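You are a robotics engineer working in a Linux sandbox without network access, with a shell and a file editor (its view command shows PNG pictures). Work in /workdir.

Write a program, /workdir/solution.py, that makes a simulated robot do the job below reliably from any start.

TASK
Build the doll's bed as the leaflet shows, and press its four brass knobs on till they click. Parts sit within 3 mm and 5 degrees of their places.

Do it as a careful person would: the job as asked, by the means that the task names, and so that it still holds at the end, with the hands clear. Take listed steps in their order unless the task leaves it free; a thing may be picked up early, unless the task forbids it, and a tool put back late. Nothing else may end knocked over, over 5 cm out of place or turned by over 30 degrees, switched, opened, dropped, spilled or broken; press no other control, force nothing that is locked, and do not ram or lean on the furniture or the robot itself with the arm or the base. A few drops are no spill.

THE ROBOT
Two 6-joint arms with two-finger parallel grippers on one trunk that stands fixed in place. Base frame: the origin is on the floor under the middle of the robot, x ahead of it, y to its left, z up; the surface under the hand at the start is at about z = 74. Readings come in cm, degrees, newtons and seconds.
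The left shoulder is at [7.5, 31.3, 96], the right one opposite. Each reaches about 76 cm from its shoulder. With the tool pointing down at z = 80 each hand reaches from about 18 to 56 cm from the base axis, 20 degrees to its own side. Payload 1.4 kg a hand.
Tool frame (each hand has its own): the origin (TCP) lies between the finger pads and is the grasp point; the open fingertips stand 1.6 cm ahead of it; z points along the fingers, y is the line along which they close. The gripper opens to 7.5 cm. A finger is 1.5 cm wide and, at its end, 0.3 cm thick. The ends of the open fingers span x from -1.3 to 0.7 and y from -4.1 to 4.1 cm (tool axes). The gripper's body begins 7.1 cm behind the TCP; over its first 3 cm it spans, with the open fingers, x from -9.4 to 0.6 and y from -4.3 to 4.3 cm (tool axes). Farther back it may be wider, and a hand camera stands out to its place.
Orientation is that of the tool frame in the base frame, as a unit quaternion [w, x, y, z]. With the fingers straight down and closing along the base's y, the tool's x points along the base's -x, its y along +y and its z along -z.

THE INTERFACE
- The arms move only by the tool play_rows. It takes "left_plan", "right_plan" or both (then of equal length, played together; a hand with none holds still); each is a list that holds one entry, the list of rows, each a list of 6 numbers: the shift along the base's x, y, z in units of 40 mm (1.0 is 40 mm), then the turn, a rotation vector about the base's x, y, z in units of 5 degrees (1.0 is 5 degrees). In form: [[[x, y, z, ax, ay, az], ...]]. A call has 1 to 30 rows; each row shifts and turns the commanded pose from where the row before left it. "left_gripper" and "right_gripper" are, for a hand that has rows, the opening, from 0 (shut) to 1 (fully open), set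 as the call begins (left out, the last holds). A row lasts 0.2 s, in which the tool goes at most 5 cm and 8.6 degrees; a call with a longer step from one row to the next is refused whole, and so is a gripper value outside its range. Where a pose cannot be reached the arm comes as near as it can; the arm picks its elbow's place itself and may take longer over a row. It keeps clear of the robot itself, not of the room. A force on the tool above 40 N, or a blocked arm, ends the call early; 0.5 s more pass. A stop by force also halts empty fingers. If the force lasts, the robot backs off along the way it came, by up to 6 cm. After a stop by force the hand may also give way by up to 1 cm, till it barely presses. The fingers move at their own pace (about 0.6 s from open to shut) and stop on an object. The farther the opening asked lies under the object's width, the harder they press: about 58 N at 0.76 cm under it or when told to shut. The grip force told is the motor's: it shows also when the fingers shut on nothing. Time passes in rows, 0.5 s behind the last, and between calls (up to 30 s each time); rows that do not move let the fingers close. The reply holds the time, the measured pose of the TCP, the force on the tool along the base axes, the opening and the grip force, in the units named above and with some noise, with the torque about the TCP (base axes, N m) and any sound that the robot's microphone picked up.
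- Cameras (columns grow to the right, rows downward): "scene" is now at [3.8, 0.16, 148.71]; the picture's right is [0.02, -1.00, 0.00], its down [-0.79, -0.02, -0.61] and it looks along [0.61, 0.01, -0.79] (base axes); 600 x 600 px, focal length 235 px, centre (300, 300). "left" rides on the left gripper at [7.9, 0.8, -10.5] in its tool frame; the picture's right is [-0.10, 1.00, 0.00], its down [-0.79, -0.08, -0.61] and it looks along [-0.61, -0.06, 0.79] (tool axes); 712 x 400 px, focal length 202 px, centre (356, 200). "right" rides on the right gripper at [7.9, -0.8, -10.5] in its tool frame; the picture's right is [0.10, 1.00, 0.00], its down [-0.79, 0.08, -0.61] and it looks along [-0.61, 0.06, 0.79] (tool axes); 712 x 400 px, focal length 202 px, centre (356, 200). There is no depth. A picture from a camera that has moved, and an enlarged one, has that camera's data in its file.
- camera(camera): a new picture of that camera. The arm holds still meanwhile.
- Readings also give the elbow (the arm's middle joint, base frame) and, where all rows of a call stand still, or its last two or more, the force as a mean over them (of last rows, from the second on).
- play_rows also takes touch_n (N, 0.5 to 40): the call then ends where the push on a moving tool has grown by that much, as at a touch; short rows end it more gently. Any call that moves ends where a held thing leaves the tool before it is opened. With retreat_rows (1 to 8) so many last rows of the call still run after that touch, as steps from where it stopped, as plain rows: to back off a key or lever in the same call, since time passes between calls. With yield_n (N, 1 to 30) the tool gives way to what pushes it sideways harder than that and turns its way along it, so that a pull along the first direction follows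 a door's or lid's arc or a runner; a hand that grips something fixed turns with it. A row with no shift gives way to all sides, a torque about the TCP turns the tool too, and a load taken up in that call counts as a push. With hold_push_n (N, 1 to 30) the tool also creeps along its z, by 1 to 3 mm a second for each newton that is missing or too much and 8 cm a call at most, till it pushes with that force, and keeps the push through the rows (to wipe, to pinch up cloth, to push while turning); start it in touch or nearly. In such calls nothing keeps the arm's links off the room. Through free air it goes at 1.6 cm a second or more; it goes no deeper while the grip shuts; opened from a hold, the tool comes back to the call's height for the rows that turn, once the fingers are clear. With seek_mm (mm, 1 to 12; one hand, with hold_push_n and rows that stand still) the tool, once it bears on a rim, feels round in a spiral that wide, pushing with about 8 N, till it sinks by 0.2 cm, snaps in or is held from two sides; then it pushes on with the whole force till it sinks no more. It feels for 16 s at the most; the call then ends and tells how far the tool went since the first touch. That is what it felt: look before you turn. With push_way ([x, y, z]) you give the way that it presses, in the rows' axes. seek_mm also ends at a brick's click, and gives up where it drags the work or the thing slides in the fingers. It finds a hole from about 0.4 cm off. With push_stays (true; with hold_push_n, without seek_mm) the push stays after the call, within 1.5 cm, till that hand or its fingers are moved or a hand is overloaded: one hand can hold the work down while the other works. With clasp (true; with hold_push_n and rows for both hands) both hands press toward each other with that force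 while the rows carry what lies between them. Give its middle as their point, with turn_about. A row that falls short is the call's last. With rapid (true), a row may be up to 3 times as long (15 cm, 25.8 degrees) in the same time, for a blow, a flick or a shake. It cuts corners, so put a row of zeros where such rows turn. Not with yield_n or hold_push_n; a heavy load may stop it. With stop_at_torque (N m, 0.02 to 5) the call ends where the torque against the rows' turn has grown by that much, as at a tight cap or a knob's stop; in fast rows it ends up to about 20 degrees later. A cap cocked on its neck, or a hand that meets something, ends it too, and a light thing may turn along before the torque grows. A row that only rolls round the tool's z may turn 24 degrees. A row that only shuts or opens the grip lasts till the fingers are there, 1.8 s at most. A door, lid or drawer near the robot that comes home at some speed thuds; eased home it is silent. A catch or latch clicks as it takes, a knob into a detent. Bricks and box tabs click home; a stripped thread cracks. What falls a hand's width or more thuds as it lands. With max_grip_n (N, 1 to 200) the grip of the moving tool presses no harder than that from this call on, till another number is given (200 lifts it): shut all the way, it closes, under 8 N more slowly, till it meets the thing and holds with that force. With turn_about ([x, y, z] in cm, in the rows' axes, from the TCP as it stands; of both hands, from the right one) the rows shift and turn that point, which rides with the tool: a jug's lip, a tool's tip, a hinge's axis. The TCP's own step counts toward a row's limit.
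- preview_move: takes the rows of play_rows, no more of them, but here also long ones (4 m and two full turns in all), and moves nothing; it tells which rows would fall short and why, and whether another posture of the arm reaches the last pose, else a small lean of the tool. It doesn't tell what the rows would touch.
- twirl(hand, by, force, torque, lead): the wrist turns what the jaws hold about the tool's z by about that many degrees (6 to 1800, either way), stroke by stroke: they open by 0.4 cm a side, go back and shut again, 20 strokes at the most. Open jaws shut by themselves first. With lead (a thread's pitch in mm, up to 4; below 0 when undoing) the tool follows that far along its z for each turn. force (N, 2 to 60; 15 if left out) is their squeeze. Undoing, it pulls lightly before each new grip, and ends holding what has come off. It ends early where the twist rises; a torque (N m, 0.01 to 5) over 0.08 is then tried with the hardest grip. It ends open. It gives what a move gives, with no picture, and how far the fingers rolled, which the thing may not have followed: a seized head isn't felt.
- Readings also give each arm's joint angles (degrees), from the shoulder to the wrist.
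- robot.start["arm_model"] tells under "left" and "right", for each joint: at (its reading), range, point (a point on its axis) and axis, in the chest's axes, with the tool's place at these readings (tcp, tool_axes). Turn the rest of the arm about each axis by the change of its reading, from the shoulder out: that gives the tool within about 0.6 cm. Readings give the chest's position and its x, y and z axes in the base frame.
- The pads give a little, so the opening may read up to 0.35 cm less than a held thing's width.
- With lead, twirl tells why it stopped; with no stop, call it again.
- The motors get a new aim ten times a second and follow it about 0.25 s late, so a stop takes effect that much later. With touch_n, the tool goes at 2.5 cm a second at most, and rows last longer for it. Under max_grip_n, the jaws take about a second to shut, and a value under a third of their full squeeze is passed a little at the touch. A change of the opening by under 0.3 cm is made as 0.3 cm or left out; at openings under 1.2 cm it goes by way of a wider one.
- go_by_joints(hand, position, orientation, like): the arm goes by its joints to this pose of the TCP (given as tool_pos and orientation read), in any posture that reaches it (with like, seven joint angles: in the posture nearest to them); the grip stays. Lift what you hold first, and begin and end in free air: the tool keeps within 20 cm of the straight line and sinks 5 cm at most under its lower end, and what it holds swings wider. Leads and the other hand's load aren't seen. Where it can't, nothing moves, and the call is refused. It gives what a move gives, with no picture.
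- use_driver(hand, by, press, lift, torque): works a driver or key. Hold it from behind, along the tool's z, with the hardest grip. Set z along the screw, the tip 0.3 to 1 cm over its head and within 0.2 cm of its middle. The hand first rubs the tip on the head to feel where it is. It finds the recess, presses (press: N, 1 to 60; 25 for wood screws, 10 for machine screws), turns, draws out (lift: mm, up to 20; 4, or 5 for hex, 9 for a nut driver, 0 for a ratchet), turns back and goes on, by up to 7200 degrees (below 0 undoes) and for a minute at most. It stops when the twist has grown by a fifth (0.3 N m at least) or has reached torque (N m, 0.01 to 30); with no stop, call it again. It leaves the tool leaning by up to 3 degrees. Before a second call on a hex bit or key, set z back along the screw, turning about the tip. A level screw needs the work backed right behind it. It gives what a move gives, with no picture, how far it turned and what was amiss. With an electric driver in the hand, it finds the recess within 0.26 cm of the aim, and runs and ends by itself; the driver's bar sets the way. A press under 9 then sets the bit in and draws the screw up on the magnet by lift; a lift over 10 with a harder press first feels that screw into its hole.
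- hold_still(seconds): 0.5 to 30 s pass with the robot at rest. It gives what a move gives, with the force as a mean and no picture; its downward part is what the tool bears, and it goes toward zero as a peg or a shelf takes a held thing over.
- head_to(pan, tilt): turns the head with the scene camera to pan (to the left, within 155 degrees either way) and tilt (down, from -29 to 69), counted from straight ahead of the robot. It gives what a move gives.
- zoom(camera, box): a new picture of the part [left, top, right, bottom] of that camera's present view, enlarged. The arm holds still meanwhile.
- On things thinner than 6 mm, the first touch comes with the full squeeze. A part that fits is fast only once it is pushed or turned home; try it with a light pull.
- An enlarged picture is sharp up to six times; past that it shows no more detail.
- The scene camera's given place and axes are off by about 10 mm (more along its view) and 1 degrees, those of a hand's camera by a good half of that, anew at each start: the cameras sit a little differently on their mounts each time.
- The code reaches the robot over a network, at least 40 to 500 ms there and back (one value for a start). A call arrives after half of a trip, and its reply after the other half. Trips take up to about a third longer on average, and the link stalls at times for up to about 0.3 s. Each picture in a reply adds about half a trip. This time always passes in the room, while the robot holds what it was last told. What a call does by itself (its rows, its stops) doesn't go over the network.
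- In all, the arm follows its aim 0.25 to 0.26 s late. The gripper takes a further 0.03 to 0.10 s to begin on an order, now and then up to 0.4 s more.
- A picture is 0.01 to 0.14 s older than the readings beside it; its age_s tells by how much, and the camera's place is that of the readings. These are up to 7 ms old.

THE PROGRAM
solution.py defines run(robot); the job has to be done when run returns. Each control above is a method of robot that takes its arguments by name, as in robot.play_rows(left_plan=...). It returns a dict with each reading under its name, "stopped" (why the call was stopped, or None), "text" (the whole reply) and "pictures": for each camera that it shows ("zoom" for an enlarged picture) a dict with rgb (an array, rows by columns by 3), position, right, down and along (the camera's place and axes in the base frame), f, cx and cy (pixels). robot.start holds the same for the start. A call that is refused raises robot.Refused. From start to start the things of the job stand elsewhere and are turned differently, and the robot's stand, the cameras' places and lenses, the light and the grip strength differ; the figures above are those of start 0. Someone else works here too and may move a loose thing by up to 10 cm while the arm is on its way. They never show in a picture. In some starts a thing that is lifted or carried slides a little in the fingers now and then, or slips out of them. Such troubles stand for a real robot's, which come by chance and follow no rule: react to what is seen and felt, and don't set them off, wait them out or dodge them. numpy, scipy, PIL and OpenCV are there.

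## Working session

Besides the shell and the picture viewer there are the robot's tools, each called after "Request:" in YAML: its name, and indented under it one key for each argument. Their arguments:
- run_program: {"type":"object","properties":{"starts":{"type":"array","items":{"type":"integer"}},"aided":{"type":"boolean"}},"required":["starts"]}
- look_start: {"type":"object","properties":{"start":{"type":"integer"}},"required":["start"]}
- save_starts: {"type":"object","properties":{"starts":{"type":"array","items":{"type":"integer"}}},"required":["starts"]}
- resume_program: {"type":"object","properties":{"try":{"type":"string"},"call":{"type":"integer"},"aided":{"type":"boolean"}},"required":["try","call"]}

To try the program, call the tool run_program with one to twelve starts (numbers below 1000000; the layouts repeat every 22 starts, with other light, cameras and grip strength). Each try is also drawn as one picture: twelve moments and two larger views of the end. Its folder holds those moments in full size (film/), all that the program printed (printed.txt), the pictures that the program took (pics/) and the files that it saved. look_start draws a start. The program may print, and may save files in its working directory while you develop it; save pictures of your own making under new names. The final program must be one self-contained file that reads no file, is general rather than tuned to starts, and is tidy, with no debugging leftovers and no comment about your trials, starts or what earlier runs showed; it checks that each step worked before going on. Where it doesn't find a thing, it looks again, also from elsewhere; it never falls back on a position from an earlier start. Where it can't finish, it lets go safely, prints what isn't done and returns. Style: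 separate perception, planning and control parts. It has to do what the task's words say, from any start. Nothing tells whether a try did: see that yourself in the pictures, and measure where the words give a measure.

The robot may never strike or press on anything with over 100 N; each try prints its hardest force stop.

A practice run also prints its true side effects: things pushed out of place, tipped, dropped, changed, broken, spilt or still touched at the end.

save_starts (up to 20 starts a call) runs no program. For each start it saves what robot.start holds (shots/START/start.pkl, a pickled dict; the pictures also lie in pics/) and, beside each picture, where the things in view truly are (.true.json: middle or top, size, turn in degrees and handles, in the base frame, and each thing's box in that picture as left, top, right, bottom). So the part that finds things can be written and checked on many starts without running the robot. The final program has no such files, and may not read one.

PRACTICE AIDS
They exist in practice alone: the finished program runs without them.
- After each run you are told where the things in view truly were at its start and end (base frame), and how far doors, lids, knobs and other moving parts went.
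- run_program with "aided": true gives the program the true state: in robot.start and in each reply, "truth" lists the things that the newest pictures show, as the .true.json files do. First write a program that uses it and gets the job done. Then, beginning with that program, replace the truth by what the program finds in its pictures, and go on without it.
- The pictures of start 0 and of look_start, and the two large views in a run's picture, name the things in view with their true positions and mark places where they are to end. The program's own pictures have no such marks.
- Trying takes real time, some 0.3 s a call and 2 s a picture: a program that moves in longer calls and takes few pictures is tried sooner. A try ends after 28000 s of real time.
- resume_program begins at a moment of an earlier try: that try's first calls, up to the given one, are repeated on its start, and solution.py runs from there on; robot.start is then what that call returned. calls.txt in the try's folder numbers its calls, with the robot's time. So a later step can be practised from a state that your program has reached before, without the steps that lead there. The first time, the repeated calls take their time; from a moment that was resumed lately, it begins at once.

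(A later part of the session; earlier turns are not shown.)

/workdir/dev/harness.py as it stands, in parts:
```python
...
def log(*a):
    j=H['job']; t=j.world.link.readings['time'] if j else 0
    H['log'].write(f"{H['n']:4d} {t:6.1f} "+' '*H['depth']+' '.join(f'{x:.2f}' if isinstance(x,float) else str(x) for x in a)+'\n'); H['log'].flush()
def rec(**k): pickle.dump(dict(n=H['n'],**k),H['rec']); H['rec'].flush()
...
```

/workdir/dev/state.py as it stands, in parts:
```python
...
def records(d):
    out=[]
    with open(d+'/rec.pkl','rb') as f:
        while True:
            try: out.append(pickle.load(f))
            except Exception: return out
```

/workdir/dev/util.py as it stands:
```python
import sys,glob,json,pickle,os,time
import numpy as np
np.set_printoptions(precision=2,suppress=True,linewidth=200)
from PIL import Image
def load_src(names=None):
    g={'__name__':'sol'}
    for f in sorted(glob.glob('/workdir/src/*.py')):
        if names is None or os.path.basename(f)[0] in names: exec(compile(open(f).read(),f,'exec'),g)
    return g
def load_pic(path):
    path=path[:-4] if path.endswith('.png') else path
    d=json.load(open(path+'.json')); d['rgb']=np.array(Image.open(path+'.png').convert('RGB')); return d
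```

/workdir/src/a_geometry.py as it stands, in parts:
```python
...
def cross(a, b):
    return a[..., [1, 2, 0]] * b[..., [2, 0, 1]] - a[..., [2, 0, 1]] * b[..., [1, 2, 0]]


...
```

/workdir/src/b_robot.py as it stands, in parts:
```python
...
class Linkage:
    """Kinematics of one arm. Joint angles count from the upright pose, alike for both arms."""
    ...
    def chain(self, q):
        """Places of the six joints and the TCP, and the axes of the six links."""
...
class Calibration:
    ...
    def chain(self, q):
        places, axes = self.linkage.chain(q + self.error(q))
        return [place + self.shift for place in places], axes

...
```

```bash
cd /workdir && awk '$1>=222 && $1<=330' runs/013_start1/log.txt | cut -c1-260 | sed 's/  */ /g' | sed 's/ | T(.*//' | head -90
```

```text
 222 319.7 mv l 27 d [-27.76 10.35 -32.96 28.5 29.46 56.13] e [ 0.11 -0.36 0.37 -0.28 0.03 -0.16]
 222 319.7 lookout [-17.38 9.03 117.67 62.51 -54.31 -98.34]
 223 325.0 mv r 17 d [-12.56 45.2 32.66 -12.05 -54.62 -98.37] e [ 0.17 0.43 0.14 -0.83 -0.26 0.14]
 224 325.0 FIT#37 v1 q0.80 | tool 0.23,0.6 0.1s
 228 325.0 FIT#38 v4 q0.85 | bed 0.12,0.1 | rail 0.15,0.4 q0.89/595 (44.07,-6.03,84.26 y-90.9 t0.3) | tool 0.65,0.2 | tool 0.15,0.1
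 228 325.0 study off [-0.44 3.58 3.55 -0.42 3.64 2.56] [-0.52 3.58 4.44 -0.5 3.64 3.45] T[44.1, -5.1, 85.9] y-90.0 t0 d[0.03 0.92 0.14] T[46.3, -19.0, 81.5] y-90.0 t0 d[ 0.24 0.97 -0.03] T[46.4, 8.0, 83.5] y-90.0 t0 d[-0.04 0.97 -0.03]
 229 328.8 mv l 5 d [-3.4 -7.55 16.68 -8.5 -2.5 -2.94] e [ 0.11 0.32 0.7 -0.41 0.3 0.23]
 233 328.8 FIT#39 v4 q0.85 | bed 0.07,0.1 | rail 0.19,1.4 q0.89/504 (40.30,-6.19,82.50 y-91.4 t1.1) | tool 0.18,0.3 | tool 0.02,0.0
 233 328.8 study off [-0.12 -0.31 1.55 -0.12 -0.02 1.06] [-0.17 -0.31 2.44 -0.16 -0.02 1.95] T[40.4, -5.3, 84.1] y-91.0 t1 d[0.08 0.91 0.1 ] T[46.3, -19.0, 81.5] y-90.0 t0 d[ 0.22 0.94 -0.03] T[46.4, 8.0, 83.5] y-90.0 t0 d[-0.05 0.9 -0.03]
 233 328.8 steer [0.5 2.8 3. 0. 0.8 0.1 0.5 0.2 5.8]
 234 331.4 mv l 1 d [-0.63 -0.83 0. 0. -2.29 -0.35] e [ 0.12 0.23 -0.01 -0. 0.51 0. ]
 235 332.6 mv l 1 d [ 0. -0.2 0. 0. -0.2 0. ] e [ 0.09 0.21 0.01 -0.01 -0.11 -0. ]
 236 333.8 mv l 1 d [-0.14 -0.21 0. 0. 0. 0. ] e [-0.01 0.18 0.12 0.03 -0.02 -0.02]
 237 335.1 mv l 1 d [ 0. -0.28 0. 0. 0. 0.14] e [-0. 0.26 -0. 0.03 0.01 -0.11]
 238 336.3 mv l 1 d [ 0. -0.26 0. 0. 0. 0.13] e [ 0.05 0.27 -0. -0.02 0.02 0.07]
 238 336.3 steered 5 [ 1.2 0.5 1. 0. 0.4 0. 1.2 -0.3 1.2]
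 239 338.1 mv l 3 d [ 0.18 1.95 -0.65 -0.67 0.61 -0.3 ] e [-0.07 -0.33 -1.09 0.03 0.03 0.14]
 243 338.1 FIT#40 v4 q0.85 | bed 0.02,0.1 | rail 0.01,0.1 q0.89/501 (40.91,-6.69,82.53 y-90.9 t1.3) | tool 0.13,0.2 | tool 0.02,0.0
 243 338.1 study off [0.37 0.44 1.6 0.37 0.5 1.08] [0.35 0.44 2.5 0.36 0.5 1.98] T[41.0, -5.8, 84.1] y-90.0 t2 d[0.11 0.91 0.07] T[46.3, -19.0, 81.5] y-91.0 t0 d[ 0.24 0.94 -0.03] T[46.4, 8.0, 83.5] y-90.0 t0 d[-0.04 0.88 -0.03]
 243 338.1 steer [-2.5 -1.7 -7. -0. -1.4 -0.1 -2.7 -2.2 -4. ]
 244 340.7 mv l 1 d [ 0. 0.81 0.52 0. 0. -0.3 ] e [ 0. -0.79 -0.51 -0.01 0.03 0.05]
 245 341.9 mv l 1 d [0. 0.77 0.54 0. 0. 0. ] e [-0.06 -0.76 -0.5 -0.06 -0.01 0.04]
 246 343.2 mv l 1 d [0. 0.66 0.68 0. 0. 0. ] e [-0.04 -0.64 -0.67 -0.02 0.07 -0.01]
 247 344.4 mv l 1 d [ 0. 0.65 0.66 0. -0.22 0. ] e [ 0.01 -0.82 -0.2 -0.41 0.16 -0.03]
 248 345.6 mv l 1 d [0. 0.49 0.83 0. 0. 0.21] e [ 0.06 -0.56 -0.71 -0.08 -0.01 -0.19]
 249 347.0 mv l 1 d [0. 0.58 0.69 0. 0. 0. ] e [-0.08 -0.76 -0.31 -0.33 0.03 -0.01]
 250 348.2 mv l 1 d [ 0. 0.56 0.71 0. -0.28 0. ] e [-0.05 -0.7 -0.4 -0.26 0.24 0.01]
 251 349.4 mv l 1 d [ 0. 0.54 0.72 0. -0.39 0. ] e [-0.04 -0.73 -0.29 -0.38 0.32 -0.05]
 251 349.4 steered 8 [-6.4 -0.4 -6.4 -0. -0.4 -0.1 -7.8 -1. -2.5]
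 255 349.4 FIT#41 v4 q0.85 | bed 0.02,0.2 | rail 0.05,0.5 q0.89/496 (40.88,-6.74,82.34 y-90.8 t1.5) | tool 0.17,0.2 | tool 0.03,0.0
 255 349.4 study off [0.4 0.45 1.6 0.41 0.46 0.7 ] [0.34 0.45 2.5 0.36 0.46 1.6 ] T[41.0, -5.9, 83.9] y-90.0 t2 d[0.16 0.84 0.06] T[46.3, -19.0, 81.5] y-90.0 t0 d[ 0.24 0.96 -0.03] T[46.4, 8.0, 83.5] y-90.0 t0 d[-0.01 0.94 -0.03]
 255 349.4 steer [-3.3 -1.8 -7. -0. -1.4 -0.1 -6.1 -2.7 -1.8]
 256 352.1 mv l 1 d [-0.41 0.48 0.8 0. -1.1 0. ] e [ 0.31 -0.74 -0.32 -0.36 0.73 0.03]
 257 353.3 mv l 1 d [-0.37 0.52 0.76 0. -0.91 0. ] e [ 0.2 -0.96 0.13 -0.77 0.48 0.04]
 258 354.6 mv l 1 d [-0.22 0.9 0. 0.66 -0.55 0. ] e [ 0.15 -0.86 -0.06 -0.63 0.32 -0.04]
 259 355.8 mv l 1 d [-0.05 0.89 0. 0.7 0. 0. ] e [ 0.02 -0.93 0.06 -0.75 0.01 0.02]
 260 357.1 mv l 1 d [0. 0.91 0. 0.68 0. 0. ] e [ 0.01 -0.92 0.01 -0.66 0.1 -0.04]
 261 358.3 mv l 1 d [-0.13 0.91 0. 0.65 -0.42 0. ] e [ 0.04 -0.92 0.03 -0.71 0.2 -0.02]
 262 359.5 mv l 1 d [0. 0.9 0. 0.73 0. 0. ] e [-0.01 -0.9 -0.02 -0.67 0.01 0.07]
 263 360.8 mv l 1 d [0. 0.91 0. 0.7 0. 0. ] e [-0.02 -0.87 -0.06 -0.65 -0.1 -0. ]
 263 360.8 steered 8 [-4.3 -1.7 -6.7 -0. -0.8 -0.1 -5.7 -2.2 -2.6]
 267 360.8 FIT#42 v4 q0.85 | bed 0.03,0.2 | rail 0.04,0.3 q0.89/492 (40.88,-6.81,82.34 y-90.8 t2.5) | tool 0.03,0.2 | tool 0.02,0.1
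 267 360.8 study off [0.43 0.44 1.59 0.45 0.44 0.71] [0.41 0.44 2.49 0.42 0.44 1.61] T[41.0, -5.9, 83.9] y-90.0 t3 d[0.19 0.91 0.07] T[46.3, -19.0, 81.5] y-90.0 t0 d[ 0.24 0.99 -0.03] T[46.4, 8.0, 83.5] y-90.0 t0 d[-0.02 0.94 -0.03]
 267 360.8 steer [-4.1 -1.7 -6.9 -0. -0.9 -0.1 -6.8 -2.5 -1.8]
 268 363.5 mv l 1 d [-0.23 0.88 0. 0.68 -0.68 0. ] e [ 0.12 -0.89 -0.01 -0.71 0.33 -0.02]
 269 364.7 mv l 1 d [ 0. 1.14 -0.49 1.12 0. 0. ] e [-0.01 -0.87 -0.06 -0.66 0. 0.01]
 270 365.9 mv l 1 d [0. 0.9 0. 0.72 0. 0. ] e [-0.01 -0.91 0. -0.72 0. -0. ]
 271 367.2 mv l 1 d [0. 0.9 0. 0.72 0. 0. ] e [-0.01 -0.92 0.02 -0.74 -0. -0. ]
 272 368.4 mv l 1 d [0. 0.91 0. 0.73 0. 0. ] e [-0.01 -0.86 -0.09 -0.69 0. -0.01]
 273 369.7 mv l 1 d [0. 0.9 0. 0.77 0. 0. ] e [-0.02 -0.97 0.12 -0.86 -0.02 -0.01]
 274 370.9 mv l 1 d [0. 0.91 0. 0.78 0. 0.13] e [ 0.01 -0.87 -0.03 -0.78 0.07 0.02]
 275 372.2 mv l 1 d [0. 0.88 0. 0.84 0. 0. ] e [ 0. -0.87 -0.03 -0.79 -0. 0.01]
 275 372.2 steered 8 [-5.5 -1.4 -6.8 -0. -0.8 -0.1 -7.3 -2.6 -2.4]
 279 372.2 FIT#43 v4 q0.85 | bed 0.02,0.1 | rail 0.04,0.3 q0.89/489 (40.90,-6.86,82.34 y-91.0 t2.9) | tool 0.02,0.1 | tool 0.02,0.0
 279 372.2 study off [0.48 0.41 1.59 0.49 0.53 0.72] [0.47 0.41 2.49 0.48 0.53 1.62] T[41.0, -6.0, 83.9] y-90.0 t3 d[0.17 0.86 0.07] T[46.3, -19.0, 81.5] y-90.0 t0 d[ 0.24 0.99 -0.03] T[46.4, 8.0, 83.5] y-90.0 t0 d[-0.01 0.92 -0.03]
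 279 372.2 steer [-5.2 -1.5 -6.9 -0. -1. -0.1 -7.8 -3.3 -1.8]
 280 374.9 mv l 1 d [-0.17 0.87 0. 0.75 -0.61 -0.18] e [ 0.03 -0.86 -0.07 -0.71 0.14 -0.06]
 281 376.1 mv l 1 d [0. 0.89 0. 0.79 0. 0. ] e [-0.01 -0.88 -0.01 -0.8 0. -0. ]
 282 377.4 mv l 1 d [0. 0.89 0. 0.81 0. 0. ] e [-0.01 -0.88 0.01 -0.81 0. -0. ]
 283 378.6 mv l 1 d [0. 0.88 0. 0.82 0. 0.12] e [-0.02 -0.88 -0.01 -0.82 -0.03 -0.09]
 284 379.9 mv l 1 d [0. 0.89 0. 0.84 0. 0.11] e [ 0. -0.89 0. -0.84 0. -0.11]
 285 381.2 mv l 1 d [0. 0.89 0. 0.84 0. 0.11] e [-0.01 -0.88 -0. -0.83 0. -0.02]
 286 382.4 mv l 1 d [0. 0.88 0. 0.85 0. 0.05] e [ 0. -0.91 0.06 -0.88 0. -0.04]
 287 383.7 mv l 1 d [0. 0.88 0. 0.84 0. 0.04] e [ 0.01 -0.96 0.12 -0.94 -0. -0.07]
 287 383.7 steered 8 [-5.6 -1.7 -6.9 -0. -0.7 -0.1 -7.4 -2.5 -2.4]
 291 383.7 FIT#44 v4 q0.86 | bed 0.02,0.2 | rail 0.03,0.3 q0.89/483 (40.86,-6.89,82.32 y-90.9 t3.1) | tool 0.04,0.1 | tool 0.01,0.1
 291 383.7 study off [0.5 0.4 1.58 0.52 0.47 0.69] [0.52 0.4 2.48 0.53 0.47 1.59] T[40.9, -6.0, 83.9] y-90.0 t3 d[0.12 0.89 0.08] T[46.3, -19.0, 81.5] y-90.0 t0 d[ 0.24 0.99 -0.03] T[46.4, 8.0, 83.5] y-90.0 t0 d[-0.01 0.91 -0.03]
 292 386.5 mv l 2 d [0. 1.83 0. 0. 0. 0. ] e [-0.06 -1.73 -0.04 -0.01 -0.12 0.01]
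 293 388.0 mv l 2 d [0. 1.76 0. 0. 0. 0. ] e [-0.01 -1.75 -0.04 0.04 0. 0. ]
 294 389.4 mv l 2 d [0. 1.77 0. 0. 0. 0. ] e [-0. -1.78 0.03 -0.05 0. 0.02]
 298 389.4 FIT#45 v4 q0.86 | bed 0.02,0.1 | rail 0.01,0.1 q0.90/477 (40.86,-6.93,82.31 y-90.9 t3.2) | tool 0.06,0.1 | tool 0.01,0.0
 298 389.4 study off [0.51 0.39 1.57 0.53 0.49 0.69] [0.54 0.39 2.48 0.56 0.49 1.59] T[40.9, -6.0, 83.9] y-90.0 t3 d[0.12 0.93 0.09] T[46.3, -19.0, 81.5] y-90.0 t0 d[ 0.25 1.01 -0.03] T[46.4, 8.0, 83.5] y-90.0 t0 d[-0.01 0.93 -0.03]
 299 392.3 mv l 2 d [0. 0.84 0. 0. 0. 0. ] e [ 0.01 -0.85 -0.02 -0. 0.04 -0.01]
 300 393.7 mv l 2 d [0. 0.86 0. 0. 0. 0. ] e [ 0. -0.85 -0.01 -0.01 -0. 0. ]
 301 395.2 mv l 2 d [0. 0.86 0. 0. 0. 0. ] e [-0.02 -0.88 0.01 -0.01 -0.04 0. ]
 305 395.2 FIT#46 v4 q0.85 | bed 0.02,0.1 | rail 0.02,0.0 q0.89/480 (40.86,-6.95,82.30 y-90.9 t3.2) | tool 0.04,0.1 | tool 0.01,0.0
 305 395.2 study off [0.51 0.39 1.57 0.52 0.48 0.67] [0.58 0.39 2.48 0.59 0.48 1.57] T[40.9, -6.1, 83.9] y-90.0 t3 d[0.12 0.85 0.1 ] T[46.3, -19.0, 81.5] y-90.0 t0 d[ 0.25 1.03 -0.03] T[46.4, 8.0, 83.5] y-90.0 t0 d[-0.01 0.92 -0.03]
 305 395.2 ENTER False
 305 395.2 steer [-6. -1.4 -6.8 -0. -0.7 -0.1 -8.9 -3. -1.6]
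 306 397.9 mv l 1 d [-0.18 0.84 0. 0.79 -0.71 0. ] e [-0.01 -0.81 -0.15 -0.64 0.1 0.01]
 307 399.2 mv l 1 d [ 0. 0.89 0. 0.75 -0.11 0. ] e [-0.02 -0.9 0. -0.75 0.05 -0.01]
 308 400.4 mv l 1 d [ 0. 0.9 0. 0.74 -0.12 0. ] e [-0.01 -0.93 0.05 -0.8 0.12 -0.01]
 309 401.6 mv l 1 d [ 0. 0.91 0. 0.76 -0.14 0. ] e [ 0.01 -0.93 0.07 -0.8 0.14 0.01]
 310 402.9 mv l 1 d [ 0. 0.9 0. 0.75 -0.12 0. ] e [-0.03 -0.89 0. -0.76 0.11 -0.01]
 311 404.1 mv l 1 d [ 0. 0.89 0. 0.75 -0.18 0. ] e [-0. -0.9 0.03 -0.8 0.18 -0. ]
 312 405.4 mv l 1 d [ 0. 0.88 0. 0.78 -0.18 0. ] e [-0.03 -0.92 0.05 -0.81 0.12 -0.01]
 313 406.6 mv l 1 d [ 0. 0.89 0. 0.75 -0.21 0. ] e [-0.02 -0.88 -0. -0.79 0.17 0. ]
 313 406.6 steered 8 [-6.7 -1.5 -6.6 -0. -0.4 -0.1 -8.1 -2.4 -2.5]
 317 406.6 FIT#47 v4 q0.85 | bed 0.02,0.1 | rail 0.03,0.4 q0.89/469 (40.85,-6.98,82.32 y-90.9 t3.8) | tool 0.02,0.1 | tool 0.01,0.0
 317 406.6 study off [0.56 0.38 1.58 0.57 0.46 0.7 ] [0.63 0.38 2.48 0.65 0.46 1.6 ] T[40.9, -6.1, 83.9] y-90.0 t4 d[0.15 0.88 0.08] T[46.3, -19.0, 81.5] y-90.0 t0 d[ 0.24 1.02 -0.03] T[46.4, 8.0, 83.5] y-90.0 t0 d[-0.01 0.89 -0.03]
```

```bash
cd /workdir && cat > dev/seg.sh <<'EOF'
#!/bin/bash
# seg.sh RUN FROM TO : compact log
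awk -v a=$2 -v b=$3 '$1>=a && $1<=b' /workdir/runs/$1/log.txt | sed 's/  */ /g; s/\[ /[/g; s/ \]/]/g; s/ | T(.*//; s/ \(T\[[^]]*\] y[^ ]* t[^ ]*\) d\[[^]]*\]/ \1/g; s/0\.\([0-9]\)/.\1/g; s/-0\. /0 /g; s/ 0\. / 0 /g;s/ 0\. / 0 /g; s/\[0\. /[0 /g;s/ -\?0\.\]/ 0]/g' | cut -d' ' -f2,4- | cut -c1-${4:-150}
EOF
chmod +x dev/seg.sh; dev/seg.sh 013_start1 824 905 120
```

```text
824 mv r 17 d [5.69 47.25 15.94 -19.51 -42.28 -69.48] e [.03 .52 -.15 -.33 .29 .16]
825 FIT#113 v1 q.78 | tool .16,.8 .2s
829 FIT#114 v4 q.88 | bed .18,.2 | slat .19,.5 q.90/232 (46.45,-1.43,83.95 y-1.5 t.8) | tool .27,1.0 | tool .08,.4
829 study off [.15 .07 2.22 .15 .09 2.26] T[46.5, -.7, 84.8] y179.0 t1 T[4.5, -5.4, 8.9] y-91.0 t0 T[52.1, -5.5, 8.9] y8
830 mv l 2 d [-.03 -.73 3.55 -3.4 .33 -.21] e [0 .66 -.21 .8 0 -.14]
834 FIT#115 v4 q.88 | bed .02,.0 | slat .02,.4 q.93/247 (46.02,-1.20,82.46 y-1.1 t1.4) | tool .06,.2 | tool .03,.0
834 study off [-.28 .32 .69 -.28 .27 .83] T[46.1, -.4, 83.3] y18.0 t1 T[4.5, -5.4, 8.9] y-91.0 t0 T[52.1, -5.5, 8.9] y89
834 steer [2.6 -2.9 2.3 0 -1.3 0 2.6 -2.4 1.6]
835 mv l 1 d [0 -.42 0 -.65 .15 .21] e [.01 .25 .02 -.05 -.05 -.26]
836 mv l 1 d [0 -.25 0 0 0 .21] e [.04 .21 -.03 -.02 -.02 .08]
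836 steered 2 [-.2 -.7 .9 0 -.2 0 -.2 -.6 .8]
837 mv l 1 d [.09 -.36 1.79 -1.91 .43 .07] e [-.1 .27 -.1 .3 -.24 .06]
841 FIT#116 v4 q.89 | bed .03,.0 | slat .02,.3 q.94/246 (46.11,-1.40,81.98 y-1.7 t.6) | tool .06,.2 | tool .02,.0
841 study off [-.19 .06 .24 -.19 .12 .31] T[46.2, -.6, 82.8] y179.0 t0 T[4.5, -5.4, 8.9] y-91.0 t0 T[52.1, -5.5, 8.9] y8
841 steer [2.2 -1. .8 0 -.6 0 2.4 -1.8 .4]
842 mv l 1 d [0 0 0 -.62 -.18 -.3] e [-.07 .01 .01 -.01 -.03 -.08]
842 steered 1 [.2 .5 .4 0 .4 0 .3 .5 .5]
846 FIT#117 v4 q.89 | bed .03,.0 | slat .01,.3 q.95/247 (46.37,-1.59,82.02 y-1.4 t.4) | tool .04,.1 | tool .03,.1
846 study off [.09 -.09 .34 .09 -.08 .31] T[46.4, -.8, 82.9] y179.0 t0 T[4.5, -5.4, 8.9] y-91.0 t0 T[52.1, -5.5, 8.9] y8
847 mv l 2 d [0 .9 0 0 0 0] e [.02 -.82 .1 .03 .02 -.05]
848 mv l 2 d [0 .76 0 0 0 0] e [.11 -.75 .03 .01 0 .04]
849 mv l 2 d [0 .74 0 0 0 0] e [-.04 -.74 .01 .01 0 .03]
853 FIT#118 v4 q.89 | bed .02,.0 | slat .01,.1 q.95/245 (46.32,-1.52,81.93 y-1.4 t.2) | tool .07,.1 | tool .02,.0
853 study off [.03 -.04 .23 .03 -.02 .23] T[46.4, -.7, 82.8] y179.0 t0 T[4.5, -5.4, 8.9] y-91.0 t0 T[52.1, -5.5, 8.9] y8
854 mv l 2 d [0 -.2 0 0 0 0] e [-.08 .14 -.03 -.02 0 -.03]
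855 mv l 2 d [0 -.12 0 0 0 0] e [-.06 -.23 .07 0 -.01 -.01]
859 FIT#119 v4 q.89 | bed .04,.0 | slat .00,.2 q.93/237 (46.37,-1.58,82.22 y-1.5 t.4) | tool .11,.1 | tool .01,.1
859 study off [.09 -.09 .55 .09 -.07 .49] T[46.4, -.8, 83.1] y179.0 t1 T[4.5, -5.4, 8.9] y-91.0 t0 T[52.1, -5.5, 8.9] y8
859 ENTER False
859 steer [.2 0 -.7 0 0 0 .3 -.3 -.5]
860 mv l 2 d [0 1.12 0 0 0 0] e [.06 -.78 .02 -.03 .01 .01]
861 mv l 2 d [0 .77 0 0 0 0] e [.02 -.72 -.01 .03 .02 0]
862 mv l 2 d [0 .73 0 0 0 0] e [-.08 -.72 .02 .02 -.04 -.03]
866 FIT#120 v4 q.89 | bed .02,.0 | slat .01,.5 q.94/239 (46.28,-1.49,81.90 y-1.5 t.5) | tool .04,.0 | tool .03,.1
866 study off [-.01 -.02 .19 -.01 .01 .19] T[46.3, -.7, 82.8] y179.0 t0 T[4.5, -5.4, 8.9] y-91.0 t0 T[52.1, -5.5, 8.9] y
867 mv l 2 d [0 -.24 0 0 0 0] e [-.05 .17 -.01 -.04 .02 -.02]
868 mv l 2 d [0 -.16 0 0 0 0] e [-.01 .12 -.02 .02 0 0]
872 FIT#121 v4 q.89 | bed .03,.0 | slat .01,.5 q.94/239 (46.29,-1.53,81.96 y-1.6 t.0) | tool .07,.1 | tool .01,.0
872 study off [0 -.05 .26 0 -.02 .26] T[46.4, -.8, 82.8] y179.0 t0 T[4.5, -5.4, 8.9] y-91.0 t0 T[52.1, -5.5, 8.9] y89.0 
872 ENTER False
872 steer [.5 0 .7 0 0 0 .6 -.4 .7]
873 mv l 2 d [0 .83 0 0 0 0] e [-.01 -.79 .01 -.02 0 0]
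874 mv l 2 d [0 .79 0 0 0 0] e [-.03 -.79 0 0 .01 -.01]
875 mv l 2 d [0 .79 0 0 0 0] e [.01 -.77 0 -.01 0 0]
879 FIT#122 v4 q.89 | bed .02,.0 | slat .01,.1 q.95/242 (46.28,-1.54,81.95 y-1.6 t.1) | tool .03,.0 | tool .01,.0
879 study off [-.01 -.08 .25 -.01 -.03 .25] T[46.3, -.8, 82.8] y179.0 t0 T[4.5, -5.4, 8.9] y-91.0 t0 T[52.1, -5.5, 8.9] 
880 mv l 2 d [0 -.17 0 0 0 0] e [-.01 .13 -.03 .02 0 0]
884 FIT#123 v4 q.89 | bed .03,.0 | slat .01,.0 q.94/241 (46.28,-1.54,81.97 y-1.7 t.1) | tool .04,.1 | tool .01,.0
884 study off [0 -.1 .27 0 -.04 .26] T[46.3, -.8, 82.8] y179.0 t0 T[4.5, -5.4, 8.9] y-91.0 t0 T[52.1, -5.5, 8.9] y89.0 t
884 ENTER False
884 steer [.6 .5 .6 0 .2 0 .6 -.2 .7]
885 mv l 2 d [0 .83 0 0 0 0] e [.04 -.49 -.06 .02 -.03 .05]
886 mv l 2 d [0 .52 0 0 0 0] e [.07 -.53 .01 .01 .01 -.02]
887 mv l 2 d [0 .52 0 0 0 0] e [-.08 -.53 -.02 -.02 .02 .01]
891 FIT#124 v4 q.88 | bed .02,.0 | slat .01,.0 q.95/239 (46.25,-1.52,81.75 y-1.7 t.3) | tool .04,.1 | tool .01,.0
891 study off [-.04 -.07 .04 -.04 -.02 .07] T[46.3, -.8, 82.6] y179.0 t0 T[4.5, -5.4, 8.9] y-91.0 t0 T[52.1, -5.5, 8.9] 
892 mv l 2 d [0 -.4 0 0 0 0] e [0 .26 -.02 0 .01 0]
893 mv l 2 d [0 -.25 0 0 0 0] e [.02 .06 .1 0 -.03 .01]
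897 FIT#125 v4 q.88 | bed .02,.0 | slat .01,.1 q.94/239 (46.28,-1.54,81.96 y-1.7 t.1) | tool .04,.1 | tool .02,.0
897 study off [-.02 -.11 .26 -.02 -.04 .26] T[46.3, -.8, 82.8] y179.0 t0 T[4.5, -5.4, 8.9] y-91.0 t0 T[52.1, -5.5, 8.9] 
897 ENTER False
898 mv l 3 d [0 -.95 -4.07 5.02 -.07 0] e [-.02 -.42 .93 -.78 .05 0]
899 mv l 1 d [.07 .43 -1. .86 -.02 -.47] e [.02 -.42 .46 -.02 .04 .13]
903 FIT#126 v4 q.88 | bed .03,.0 | slat .01,.1 q.94/230 (46.17,-1.44,84.66 y-1.3 t.1) | tool .04,.1 | tool .02,.1
903 study off [-.13 0 2.96 -.13 -.01 2.94] T[46.2, -.7, 85.5] y179.0 t0 T[4.5, -5.4, 8.9] y-91.0 t0 T[52.1, -5.5, 8.9] y
904 mv l 2 d [.14 .86 2.2 -3.05 .12 .17] e [-.01 -.72 .57 -.32 -.1 .02]
```

```bash
cd /workdir && cat dev/env.py dev/state.py | head -90; cat > /tmp/a.py <<'EOF'
import sys; sys.path.insert(0,'/workdir/dev')
from env import *
import pickle
np.set_printoptions(precision=2,suppress=True,linewidth=200)
d=sys.argv[1]; a,b=int(sys.argv[2]),int(sys.argv[3])
f=open(f'/workdir/runs/{d}/rec.pkl','rb')
while True:
    try: r=pickle.load(f)
    except EOFError: break
    if r['t']=='move' and a<=r['n']<=b:
        print(r['n'],r['side'][0],'d',r['goal']-r['q0'],'got',r['q']-r['q0'],'L2',round(r['lead'][1][1],2),round(r['lead'][-1][1],2),'L3',round(r['lead'][1][2],2),round(r['lead'][-1][2],2),'F',r['F'])
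        q=r['q']
print(q)
EOF
python /tmp/a.py 013_start1 830 868
```

```text
import os; os.environ['OMP_NUM_THREADS']=os.environ['OPENBLAS_NUM_THREADS']='1'
from util import *
globals().update({k:v for k,v in load_src().items() if k!='__name__'})
exec(open('/workdir/dev/draw.py').read()); exec(open('/workdir/dev/truth.py').read())
import pickle,time,traceback,os,json,glob
def _P(p): return (p.p.copy(),p.R.copy())
def snap(job):
    W=job.world; tags={id(W.bed):'bed',**{id(a.tool):a.side for a in W.arms},**{id(p):k for k,p in enumerate(W.parts)}}
    def part(p): return dict(kind=p.kind,local=_P(p.local),parent=tags.get(id(p.parent)),doubt=p.doubt)
    idx=lambda p: W.parts.index(p) if p in W.parts else None
    cams={id(W.scene):'scene',**{id(a.camera):a.side for a in W.arms}}
    S=job.planner.slots
    return dict(scene=_P(W.scene.local),board=_P(W.board.local),bed=_P(W.bed.local),felt={cams[id(k)]:v for k,v in W.felt.items()},
        readings={k:v for k,v in W.link.readings.items() if k not in('pictures','arm_model')},clicked=[S.index(s) for s in job.clicked],
        arms=[dict(cam=_P(a.camera.local),x=a.calibration.x.copy(),P=a.calibration.P.copy(),at=a.calibration.looked_at.copy(),aim=a.drive.aim.copy(),adrift=a.drive.adrift,lead={k:v.copy() for k,v in a.drive.lead.items()},
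                   load=idx(job.hands[a].load),grasp=job.hands[a].grasp and (_P(job.hands[a].grasp.local),job.hands[a].grasp.width)) for a in W.arms],
        parts=[part(p) for p in W.parts],holder=W.holder and part(W.holder),site=S and _P(S[0].pose@Pose((0,-END_SPACING/2,0))),slots=[idx(s.part) for s in S])
def restore(job,s,readings=True):
    W=job.world; cams={'scene':W.scene,**{a.side:a.camera for a in W.arms}}
    def part(d):
        p=Part(d['kind'],Pose(*d['local'])); p.doubt=d['doubt']; return p
    W.scene.local,W.board.local,W.bed.local=(Pose(*s[k]) for k in('scene','board','bed')); W.felt={cams[k]:v for k,v in s['felt'].items()}
    if readings: W.link.readings={**W.link.readings,**s['readings']}
    W.parts=[part(d) for d in s['parts']]; W.holder=s['holder'] and part(s['holder'])
    tags={'bed':W.bed,None:None,**{a.side:a.tool for a in W.arms},**dict(enumerate(W.parts))}
    for p,d in zip(W.parts,s['parts']): p.parent=tags[d['parent']]
    for a,d in zip(W.arms,s['arms']):
        a.camera.local=Pose(*d['cam']); c=a.calibration; c.x,c.P,c.looked_at=d['x'].copy(),d['P'].copy(),d['at'].copy(); a.drive.aim=d['aim']; a.drive.adrift=d.get('adrift',False); a.drive.lead={k:v.copy() for k,v in d['lead'].items()}
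        h=job.hands[a]; h.load=None if d['load'] is None else W.parts[d['load']]; h.grasp=d['grasp'] and Grasp(Pose(*d['grasp'][0]),d['grasp'][1],0)
    if s['site']:
        job.planner.slots=bed_slots(Pose(*s['site']))
        for sl,k in zip(job.planner.slots,s['slots']):
            if k is not None: sl.part=W.parts[k]; sl.part.slot=sl
        job.clicked={job.planner.slots[k] for k in s.get('clicked',[])}
    W.update()
class FakeRobot:
    Refused=RuntimeError
    def __init__(s,st): s.start=st
def records(d):
    out=[]
    with open(d+'/rec.pkl','rb') as f:
        while True:
            try: out.append(pickle.load(f))
            except Exception: return out
830 l d [-0.03 -0.73  3.55 -3.4   0.33 -0.21] got [-0.03 -0.06  3.34 -2.59  0.33 -0.35] L2 1.54 -2.02 L3 0.87 -0.64 F [0.8, -1.4, -0.9]
835 l d [ 0.   -0.42  0.   -0.65  0.15  0.21] got [ 0.01 -0.17  0.02 -0.69  0.1  -0.06] L2 1.27 -2.11 L3 0.96 -0.61 F [1.2, -1.4, -0.2]
836 l d [ 0.   -0.25  0.    0.    0.    0.21] got [ 0.04 -0.04 -0.03 -0.02 -0.02  0.29] L2 1.23 -2.22 L3 0.96 -0.61 F [-3.9, 2.7, -1.6]
837 l d [ 0.09 -0.36  1.79 -1.91  0.43  0.07] got [-0.02 -0.09  1.69 -1.61  0.19  0.14] L2 1.2 -2.31 L3 0.96 -0.61 F [8.6, -7.4, 0.5]
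842 l d [ 0.    0.    0.   -0.62 -0.18 -0.3 ] got [-0.07  0.01  0.01 -0.63 -0.21 -0.38] L2 1.16 -2.44 L3 1.01 -0.59 F [0.7, -0.6, -1.0]
847 l d [0.  0.9 0.  0.  0.  0. ] got [ 0.02  0.08  0.1   0.03  0.02 -0.05] L2 1.16 -2.44 L3 1.01 -0.59 F [-3.4, 3.7, -0.1]
848 l d [0.   0.76 0.   0.   0.   0.  ] got [ 0.11  0.01  0.03  0.01 -0.    0.04] L2 1.16 -2.44 L3 1.01 -0.59 F [0.8, -0.9, 0.5]
849 l d [0.   0.74 0.   0.   0.   0.  ] got [-0.04 -0.    0.01  0.01  0.    0.03] L2 1.16 -2.44 L3 1.01 -0.59 F [-1.0, 0.0, 0.4]
854 l d [ 0.  -0.2  0.   0.   0.   0. ] got [-0.08 -0.06 -0.03 -0.02 -0.   -0.03] L2 1.16 -2.44 L3 1.01 -0.59 F [1.3, -0.2, -0.5]
855 l d [ 0.   -0.12  0.    0.    0.    0.  ] got [-0.06 -0.35  0.07  0.   -0.01 -0.01] L2 1.16 -2.44 L3 1.01 -0.59 F [4.1, -3.0, 0.2]
860 l d [0.   1.12 0.   0.   0.   0.  ] got [ 0.06  0.34  0.02 -0.03  0.01  0.01] L2 1.16 -2.44 L3 1.01 -0.59 F [1.6, -1.8, 0.2]
861 l d [0.   0.77 0.   0.   0.   0.  ] got [ 0.02  0.05 -0.01  0.03  0.02  0.  ] L2 1.16 -2.44 L3 1.01 -0.59 F [1.4, 0.0, 0.7]
862 l d [0.   0.73 0.   0.   0.   0.  ] got [-0.08  0.01  0.02  0.02 -0.04 -0.03] L2 1.16 -2.44 L3 1.01 -0.59 F [-2.3, 1.8, 0.3]
867 l d [ 0.   -0.24  0.    0.    0.    0.  ] got [-0.05 -0.07 -0.01 -0.04  0.02 -0.02] L2 1.16 -2.44 L3 1.01 -0.59 F [-2.5, 2.2, -2.3]
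868 l d [ 0.   -0.16  0.    0.    0.    0.  ] got [-0.01 -0.04 -0.02  0.02  0.   -0.  ] L2 1.16 -2.44 L3 1.01 -0.59 F [-1.8, 2.5, -2.6]
[-40.21  50.88  61.87  54.99 -10.19 -34.33]
```

```bash
cd /workdir && sed -n 1,110p src/b_robot.py
```

```text
# ======================================================================================
# Models of the robot (the gripper in its tool frame)
# ======================================================================================

FULL_OPENING, TIP_Z = 7.5, 1.6

# Cuts through a finger: z, front x, back x, and inner and outer y from its gripping face.
FINGER_CUTS = np.array([(TIP_Z, 0.6, -0.5, 0, 0.26), (0, 0.66, -1.96, 0, 0.5),
                        (-1, 0.66, -2.84, 0.07, 0.71), (-3, 0.72, -4.64, 0.2, 1.43),
                        (-4.2, 0.75, -6.8, 0.26, 1.9), (-5, 0.78, -9.6, 0.3, 2.2)])


def finger_solid(side):
    cuts = [box(back, front, side * inner, side * outer, z, z)
            for z, front, back, inner, outer in FINGER_CUTS]
    pieces = [np.vstack(pair) for pair in zip(cuts, cuts[1:])]
    return Solid(pieces, bulk=pieces, sharp=100, veil=0.12)


def screen(*boxes):
    pieces = [box(*limits) for limits in boxes]
    return Solid(pieces, bulk=pieces, spacing=50, veil=0.2)


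FINGER_SOLIDS = {side: finger_solid(side) for side in (1, -1)}
FINGER_FEET = {side: screen((-9.8, 0.8, -2 * side, 2.2 * side, -6.8, -5)) for side in (1, -1)}
PALM = screen((-10, 0.6, -4.9, 4.9, -9.3, -5.6), (-7.5, -1.3, -3.1, 3.1, -20, -9))
CAMERA_MOUNT = screen((-2, 8, -2, 2, -12.6, -11), (6.5, 12, -3.3, 3.3, -15, -9.5))
LINK_SCREENS = {1: screen((-6.5, 6.5, -6.5, 6.5, 0, 32)),
                2: screen((-10.5, -1.5, -4.5, 4.5, -3, 28)),
                3: screen((-4, 4, -4, 4, -3, 4), (-11.5, -3.5, -3.4, 3.4, 3, 11))}


def beads(start, end, radius, count):
    return np.c_[np.linspace(start, end, count), np.full(count, radius)]


def finger_balls():
    """Balls (x, y, z, radius) that fill the finger on the side of +y."""
    balls = []
    for z in (TIP_Z - 0.14, 1.0, 0.4, -0.4, -1.4, -2.6, -3.8, -5.0):
        _, front, back, _, outer = (np.interp(-z, -FINGER_CUTS[:, 0], c) for c in FINGER_CUTS.T)
        r = outer / 2
        count = int(np.ceil((front - back) / (0.7 + 1.2 * r))) + 1
        balls.append(beads((front - r, r, z), (back + r, r, z), r, count))
    return np.vstack(balls + [beads((-0.4, 1.1, -6.2), (-8.8, 1.1, -6.2), 1.4, 4)])


FINGER_BALLS = finger_balls()
PALM_BALLS = np.vstack([beads((-1.2, y, -7.6), (-8.2, y, -7.6), 2.3, 4) for y in (-3, 0, 3)]
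                       + [beads((-4.4, 0, -11), (-4.4, 0, -17), 3.8, 3),
                          beads((0.5, 0, -11.8), (5.5, 0, -11.8), 1.6, 3),
                          beads((9.3, -0.8, -12.3), (9.3, 0.8, -12.3), 3.0, 2)])
LINK_BALLS = {1: beads((0, 0, 16), (0, 0, 26.4), 7.0, 2), 2: beads((-6, 0, 4), (-6, 0, 24.5), 5.5, 5),
              3: beads((-5, 0, 7.4), (-8.5, 0, 7.4), 4.3, 2)}
TRUNK_BOXES = np.array([[(-15, -42, 0), (17.5, 42, 92)], [(-6, -6, 90), (8, 6, 160)]], float)


def gripper_balls(opening):
    finger = FINGER_BALLS + (0, opening / 2, 0, 0)
    return np.vstack([finger, finger * (1, -1, 1, 1), PALM_BALLS])


def spin(axis, degrees):
    """Rotation matrices about axis 0, 1 or 2 for an array of angles."""
    c, s = np.cos(np.radians(degrees)), np.sin(np.radians(degrees))
    a, b = (axis + 1) % 3, (axis + 2) % 3
    R = np.zeros(np.shape(degrees) + (3, 3))
    R[..., axis, axis], R[..., a, a], R[..., b, b], R[..., a, b], R[..., b, a] = 1, c, c, -s, s
    return R


class Linkage:
    """Kinematics of one arm. Joint angles count from the upright pose, alike for both arms."""

    AXES = (2, 1, 1, 1, 0, 2)
    LINKS = np.array([(2, 0, 0), (0, 0, 26.4), (-6, 0, 24.5), (0, 0, 7.4), (0, 0, 0), (4.4, 0, 16.63)])
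    LISTED = [0, 1, 3, 4, 5, 6]
    UPRIGHT = np.array([0, 0, 0, 0, 90, 0])
    STRAIGHTEST_ELBOW = 22.0

    def __init__(self, model, chest):
        self.base = np.r_[model["point"][0][:2], model["point"][1][2]] + np.round(chest, 1)
        mirror = np.sign(model["axis"][0][2])
        self.signs = np.array([mirror, 1, 1, 1, mirror, mirror])
        ends = (np.array(model["range"])[self.LISTED].T - self.UPRIGHT) * self.signs
        self.low, self.high = ends.min(0), ends.max(0)
        self.low[2] = self.STRAIGHTEST_ELBOW

    def from_reading(self, angles):
        return (np.array(angles)[self.LISTED] - self.UPRIGHT) * self.signs

    def chain(self, q):
        """Places of the six joints and the TCP, and the axes of the six links."""
        q = np.asarray(q, float)
        places, axes, R = [np.broadcast_to(self.base, q.shape[:-1] + (3,))], [], np.eye(3)
        for j in range(6):
            R = R @ spin(self.AXES[j], q[..., j])
            axes.append(R)
            places.append(places[-1] + R @ self.LINKS[j])
        return places, axes

    def pose(self, q):
        places, axes = self.chain(q)
        return Pose(places[-1], axes[-1])

    def jacobian(self, q):
        """Shift (cm) and turn (radians) of the tool for a degree of each joint."""
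```

```bash
cd /workdir && sed -n 110,215p src/b_robot.py; cat > dev/fric.py <<'EOF'
import sys; sys.path.insert(0,'/workdir/dev')
from env import *
exec(open('/workdir/dev/state.py').read())
np.set_printoptions(precision=2,suppress=True,linewidth=200)
def gather(pat):
    D=[]
    for d in sorted(glob.glob('/workdir/runs/'+pat)):
        if not os.path.exists(d+'/rec.pkl'): continue
        st=pickle.load(open(d+'/start.pkl','rb'))
        for r in records(d):
            if r['t']!='move' or 'prev' not in r: continue
            prev=np.vstack([r['q0'],*r['prev']]) if r['rows']<=3 else np.array(r['prev'])
            last=prev[-1]-prev[0]
            D.append(dict(run=d.split('/')[-1],side=r['side'],n=r['n'],q0=r['q0'],q=r['q'],goal=r['goal'],rows=r['rows'],last=last,lead=r['lead'],L=Linkage(st['arm_model'][r['side']],st['chest position'])))
    return D
def loads(L,q):
    P,A=L.chain(q); J=[]
    pts=[(P[1]+P[2])/2,(P[2]+P[3])/2,P[4],P[5]+A[5]@np.array([0,0,6.])]
    G=np.zeros((6,4))
    for j in range(6):
        ax=A[j][:,L.AXES[j]]
        for k,(p,first_) in enumerate(zip(pts,(1,2,3,5))):
            if j<=first_: G[j,k]=np.cross(p-P[j],[0,0,-1.])@ax/100
    return G
if __name__=='__main__':
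    import matplotlib; matplotlib.use('Agg'); import matplotlib.pyplot as plt
EOF
python -c "import matplotlib" ; cat dev/draw.py | head -30
```

```text
        """Shift (cm) and turn (radians) of the tool for a degree of each joint."""
        places, axes = self.chain(q)
        ways = np.array([R[:, k] for R, k in zip(axes, self.AXES)])
        return np.radians(np.c_[cross(ways, places[-1] - np.array(places[:-1])), ways].T)

    def solve(self, p, R):
        """Joint angles, elbow up, for one tool pose or many; NaN where it is too far."""
        wrist = p - R @ self.LINKS[5] - self.base
        heading = np.degrees(np.arctan2(wrist[..., 1], wrist[..., 0]))
        R = spin(2, -heading) @ R
        side = -np.arcsin(np.clip(R[..., 1, 2], -1, 1))
        roll = np.arctan2(R[..., 1, 0], R[..., 1, 1])
        pitch = (np.arctan2(R[..., 0, 2], R[..., 2, 2]) + 1) % (2 * np.pi) - 1
        out = np.hypot(wrist[..., 0], wrist[..., 1]) - self.LINKS[0, 0] - self.LINKS[3, 2] * np.sin(pitch)
        up = wrist[..., 2] - self.LINKS[3, 2] * np.cos(pitch)
        upper, fore = norm(self.LINKS[1]), norm(self.LINKS[2])
        cosine = (out ** 2 + up ** 2 - upper ** 2 - fore ** 2) / (2 * upper * fore)
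        bend = np.arccos(np.where(np.abs(cosine) <= 1, cosine, np.nan))
        shoulder = np.arctan2(out, up) - np.arctan2(fore * np.sin(bend), upper + fore * np.cos(bend))
        elbow = bend - np.arctan2(self.LINKS[2, 0], self.LINKS[2, 2])
        rest = np.degrees([shoulder, elbow, pitch - shoulder - elbow, side, roll])
        return np.stack([heading, *rest], -1)

    def room(self, q):
        """Degrees left to the nearest joint limit."""
        return np.nan_to_num(np.minimum(q - self.low, self.high - q), nan=-99).min(-1)


class Calibration:
    """Tracks how far an arm truly stands from its readings, as a Kalman filter.

    The state holds six joint offsets, the sag of four joints under the arm's weight, a shift of
    the base, and six joint errors that hold only near the pose of the last look.
    """

    SPREAD = np.r_[np.full(6, 2.0), np.full(4, 0.8), 1.4, 1.4, 0.4, 0.15, 0.15, 0.15, 0.3, 0.3, 0.3]
    DRIFT = 0.012
    NEAR = 70.0
    LOCAL = slice(13, 19)

    def __init__(self, linkage):
        self.linkage = linkage
        self.x = np.zeros(len(self.SPREAD))
        self.P = np.diag(self.SPREAD ** 2)
        self.looked_at = np.zeros(6)

    def _kept(self, q):
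        return np.exp(-np.linalg.norm(q - self.looked_at, axis=-1) / self.NEAR)

    def _levers(self, q):
        places, axes = self.linkage.chain(q)
        weight = (places[4] + places[6]) / 2
        return np.stack([cross(weight - places[j], -EZ + 0 * weight)[..., None, :]
                         @ axes[j][..., self.linkage.AXES[j], None] / reach
                         for j, reach in ((1, 30), (2, 30), (3, 15), (4, 15))], -1)[..., 0, 0, :]

    def error(self, q):
        """True joint angles less the read ones."""
        error = self.x[:6] + self._kept(q)[..., None] * self.x[self.LOCAL]
        error[..., 1:5] += self.x[6:10] * self._levers(q)
        return error

    @property
    def shift(self):
        return self.x[10:13]

    def chain(self, q):
        places, axes = self.linkage.chain(q + self.error(q))
        return [place + self.shift for place in places], axes

    def pose(self, q):
        places, axes = self.chain(q)
        return Pose(places[-1], axes[-1])

    def solve(self, p, R):
        """The readings at which the tool truly has this pose."""
        true = self.linkage.solve(p - self.shift, R)
        return true - self.error(true - self.error(true))

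    def _predict(self, q):
        kept, scale = self._kept(q), np.ones(len(self.x))
        scale[self.LOCAL] = kept
        fresh = np.full(len(self.x), self.DRIFT ** 2 * (1 - kept))
        fresh[self.LOCAL] = self.SPREAD[self.LOCAL] ** 2 * (1 - kept ** 2 + 0.03)
        J = self.linkage.jacobian(q + self.error(q))
        H = np.c_[J, J[:, 1:5] * self._levers(q), np.eye(6, 3), J]
        return self.x * scale, self.P * np.outer(scale, scale) + np.diag(fresh), H

    def doubt(self, q):
        """Uncertainty of the tool's pose, as a basis for `Fit`."""
        _, P, H = self._predict(q)
        return np.linalg.cholesky(H @ P @ H.T + 1e-12 * np.eye(6))

    def learn(self, q, pose, covariance):
        """Takes in a fitted tool pose; the covariance is in units of `doubt`."""
        doubt, expected = self.doubt(q), self.pose(q)
        x, P, H = self._predict(q)
        gain = P @ np.linalg.solve(doubt, H).T
        self.x, self.looked_at = x, q.copy()
        for _ in range(2):
            self.x = self.x + gain @ np.linalg.solve(doubt, expected.twist_to(pose))
            expected = self.pose(q)
        self.P = P - gain @ (np.eye(6) - covariance) @ gain.T
def cam_pose(p):
    u,_,vt=np.linalg.svd(np.c_[p['right'],p['down'],p['along']]); return Pose(p['position'],u@vt)
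def overlay(view,bodies,screens=(),spacing=4,scale=1,col=(0,255,255)):
    im=cv2.resize(view.rgb,None,fx=scale,fy=scale,interpolation=cv2.INTER_CUBIC) if scale!=1 else view.rgb.copy()
    for b in bodies:
        o=Outline(view,b,view.outside(list(bodies)+[s for s in screens if s not in bodies]),spacing)
        if len(o.points)==0: continue
        for u in (o.image()[0]+.5)*scale-.5:
            im[int(np.clip(round(u[1]),0,im.shape[0]-1)),int(np.clip(round(u[0]),0,im.shape[1]-1))]=col
    return im
def sheet(ims,cols,path,rot=True):
    from PIL import Image
    ims=[i[::-1,::-1] if rot and i.shape[0]*712==i.shape[1]*400 else i for i in ims]
    h=max(i.shape[0] for i in ims);w=max(i.shape[1] for i in ims)
    W=np.zeros((h*((len(ims)+cols-1)//cols),w*cols,3),np.uint8)
    for k,i in enumerate(ims): W[k//cols*h:k//cols*h+i.shape[0],k%cols*w:k%cols*w+i.shape[1]]=i
    Image.fromarray(W).save(path)
def rectify(view,pose,axis,level,r0,r1,ppc=100,grid=.5):
    a=np.arange(r0[0],r0[1],1/ppc); b=np.arange(r1[1],r1[0],-1/ppc); A,Bq=np.meshgrid(a,b)
    P=np.insert(np.stack([A,Bq],-1),axis,level,axis=-1)
    px=view.project(pose(P))[0].astype(np.float32)
    im=cv2.remap(view.rgb,px,None,cv2.INTER_CUBIC); im=(255*(im/255.)**.7).astype(np.uint8); ov=im.copy()
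    for x in np.arange(np.ceil(r0[0]/grid)*grid,r0[1],grid):
        u=int(round((x-r0[0])*ppc)); cv2.line(ov,(u,0),(u,len(b)),(0,255,255),1); cv2.putText(im,'%g'%round(x,2),(u+2,10),0,.35,(255,255,255))
    for y in np.arange(np.ceil(r1[0]/grid)*grid,r1[1],grid):
        u=int(round((r1[1]-y)*ppc)); cv2.line(ov,(0,u),(len(a),u),(0,255,255),1); cv2.putText(im,'%g'%round(y,2),(0,u-2),0,.35,(255,255,255))
    return cv2.addWeighted(im,.65,ov,.35,0)
def resid(fit,view,scale=2,gain=6):
    im=cv2.resize(view.rgb,None,fx=scale,fy=scale,interpolation=cv2.INTER_CUBIC)
    for o in fit.outlines(fit.spacing):Traceback (most recent call last):
  File "<string>", line 1, in <module>
    import matplotlib
ModuleNotFoundError: No module named 'matplotlib'
```

```bash
cd /workdir && sed -i '/^if __name__/,$d' dev/fric.py && cat > /tmp/f.py <<'EOF'
exec(open('/workdir/dev/fric.py').read())
D=gather('01[23]_*'); print(len(D))
for d in D: d['G']=loads(d['L'],d['q'])
pickle.dump(D,open('/tmp/D.pkl','wb'))
from scipy.optimize import least_squares
for j in range(6):
  for name,sel in (('nudge',lambda d:d['rows']==1),('glide',lambda d:2<=d['rows']<=9),('travel',lambda d:d['rows']>9)):
    X=[];Y=[]
    for d in D:
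        w=np.sign(d['last'][j]); got=(d['q']-d['q0'])[j]
        if not sel(d) or abs(d['last'][j])<.1 or abs(got)<.12 or d['run']=='013_start1' and 239<=d['n']<=560: continue
        if d['rows']<=3 and got*w<0: continue
        th=d['lead'][int(w)][j]-(d['q']-d['goal'])[j]
        G=d['G'][j]; tau=G@np.array([1,1,.6,.8])
        X.append([1,w,tau,w*abs(tau)]);Y.append(th)
    X=np.array(X);Y=np.array(Y)
    f=lambda X:least_squares(lambda b:X@b-Y,np.zeros(X.shape[1]),loss='soft_l1',f_scale=.2)
    a,b=f(X[:,:2]),f(X)
    mad=lambda r:1.48*np.median(np.abs(r))
    print(j+1,name,len(Y),'const',a.x,'%.2f'%mad(a.fun),'| load',b.x,'%.2f'%mad(b.fun),'tau range',np.percentile(X[:,2],[5,50,95]))
EOF
python /tmp/f.py
```

```text
2713Traceback (most recent call last):
  File "/tmp/f.py", line 4, in <module>
    pickle.dump(D,open('/tmp/D.pkl','wb'))
    ~~~~~~~~~~~^^^^^^^^^^^^^^^^^^^^^^^^^^^
_pickle.PicklingError: Can't pickle <class 'sol.Linkage'>: import of module 'sol' failed
```

```bash
cd /workdir && sed -i '/pickle.dump/d' /tmp/f.py && python /tmp/f.py
```

```text
2713
1 nudge 114 const [0.01 0.68] 0.17 | load [0.01 0.68 0.   0.  ] 0.17 tau range [0. 0. 0.]
1 glide 139 const [-0.01  0.57] 0.13 | load [-0.01  0.57  0.    0.  ] 0.13 tau range [0. 0. 0.]
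1 travel 374 const [-0.03  0.55] 0.25 | load [-0.03  0.55  0.    0.  ] 0.25 tau range [0. 0. 0.]
2 nudge 277 const [-0.52  2.04] 0.62 | load [-0.21  0.62 -0.22  1.49] 0.38 tau range [0.6  1.07 1.25]
2 glide 798 const [-0.28  1.85] 0.44 | load [-0.23  0.67 -0.09  1.28] 0.28 tau range [0.57 0.92 1.23]
2 travel 476 const [0.19 1.22] 0.36 | load [-0.14  0.79 -0.27  1.16] 0.30 tau range [-0.05  0.7   1.16]
3 nudge 121 const [-0.23  1.03] 0.78 | load [-0.87  1.44  1.26 -0.83] 0.83 tau range [0.45 0.54 0.57]
3 glide 754 const [-0.27  1.13] 0.38 | load [ 0.19  0.68 -0.95  0.95] 0.37 tau range [0.34 0.49 0.57]
3 travel 397 const [-0.17  1.03] 0.33 | load [ 0.27  0.18 -0.95  1.93] 0.34 tau range [0.39 0.42 0.55]
4 nudge 306 const [-0.22  1.72] 0.46 | load [-0.22  1.7   0.14  0.31] 0.45 tau range [-0.01  0.05  0.13]
4 glide 755 const [-0.06  1.64] 0.38 | load [-0.06  1.61 -0.01  0.61] 0.38 tau range [-0.02  0.03  0.11]
4 travel 407 const [-0.09  1.46] 0.38 | load [-0.09  1.34 -0.17  1.56] 0.36 tau range [-0.01  0.07  0.13]
5 nudge 300 const [-0.05  1.35] 0.36 | load [-0.06  1.31 -8.65  2.48] 0.37 tau range [-0.03 -0.    0.02]
5 glide 135 const [-0.05  1.28] 0.29 | load [ -0.03   1.22 -14.76   4.16] 0.24 tau range [-0.02  0.    0.02]
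5 travel 260 const [-0.02  1.15] 0.33 | load [-0.03  1.05 24.44 34.12] 0.29 tau range [-0.03  0.    0.02]
6 nudge 357 const [-0.    0.99] 0.19 | load [-0.    0.99  0.    0.  ] 0.19 tau range [-0. -0.  0.]
6 glide 154 const [-0.02  0.93] 0.21 | load [-0.02  0.93  0.    0.  ] 0.21 tau range [-0.  0.  0.]
6 travel 324 const [-0.03  0.96] 0.26 | load [-0.03  0.96  0.    0.  ] 0.26 tau range [-0.  0.  0.]
```

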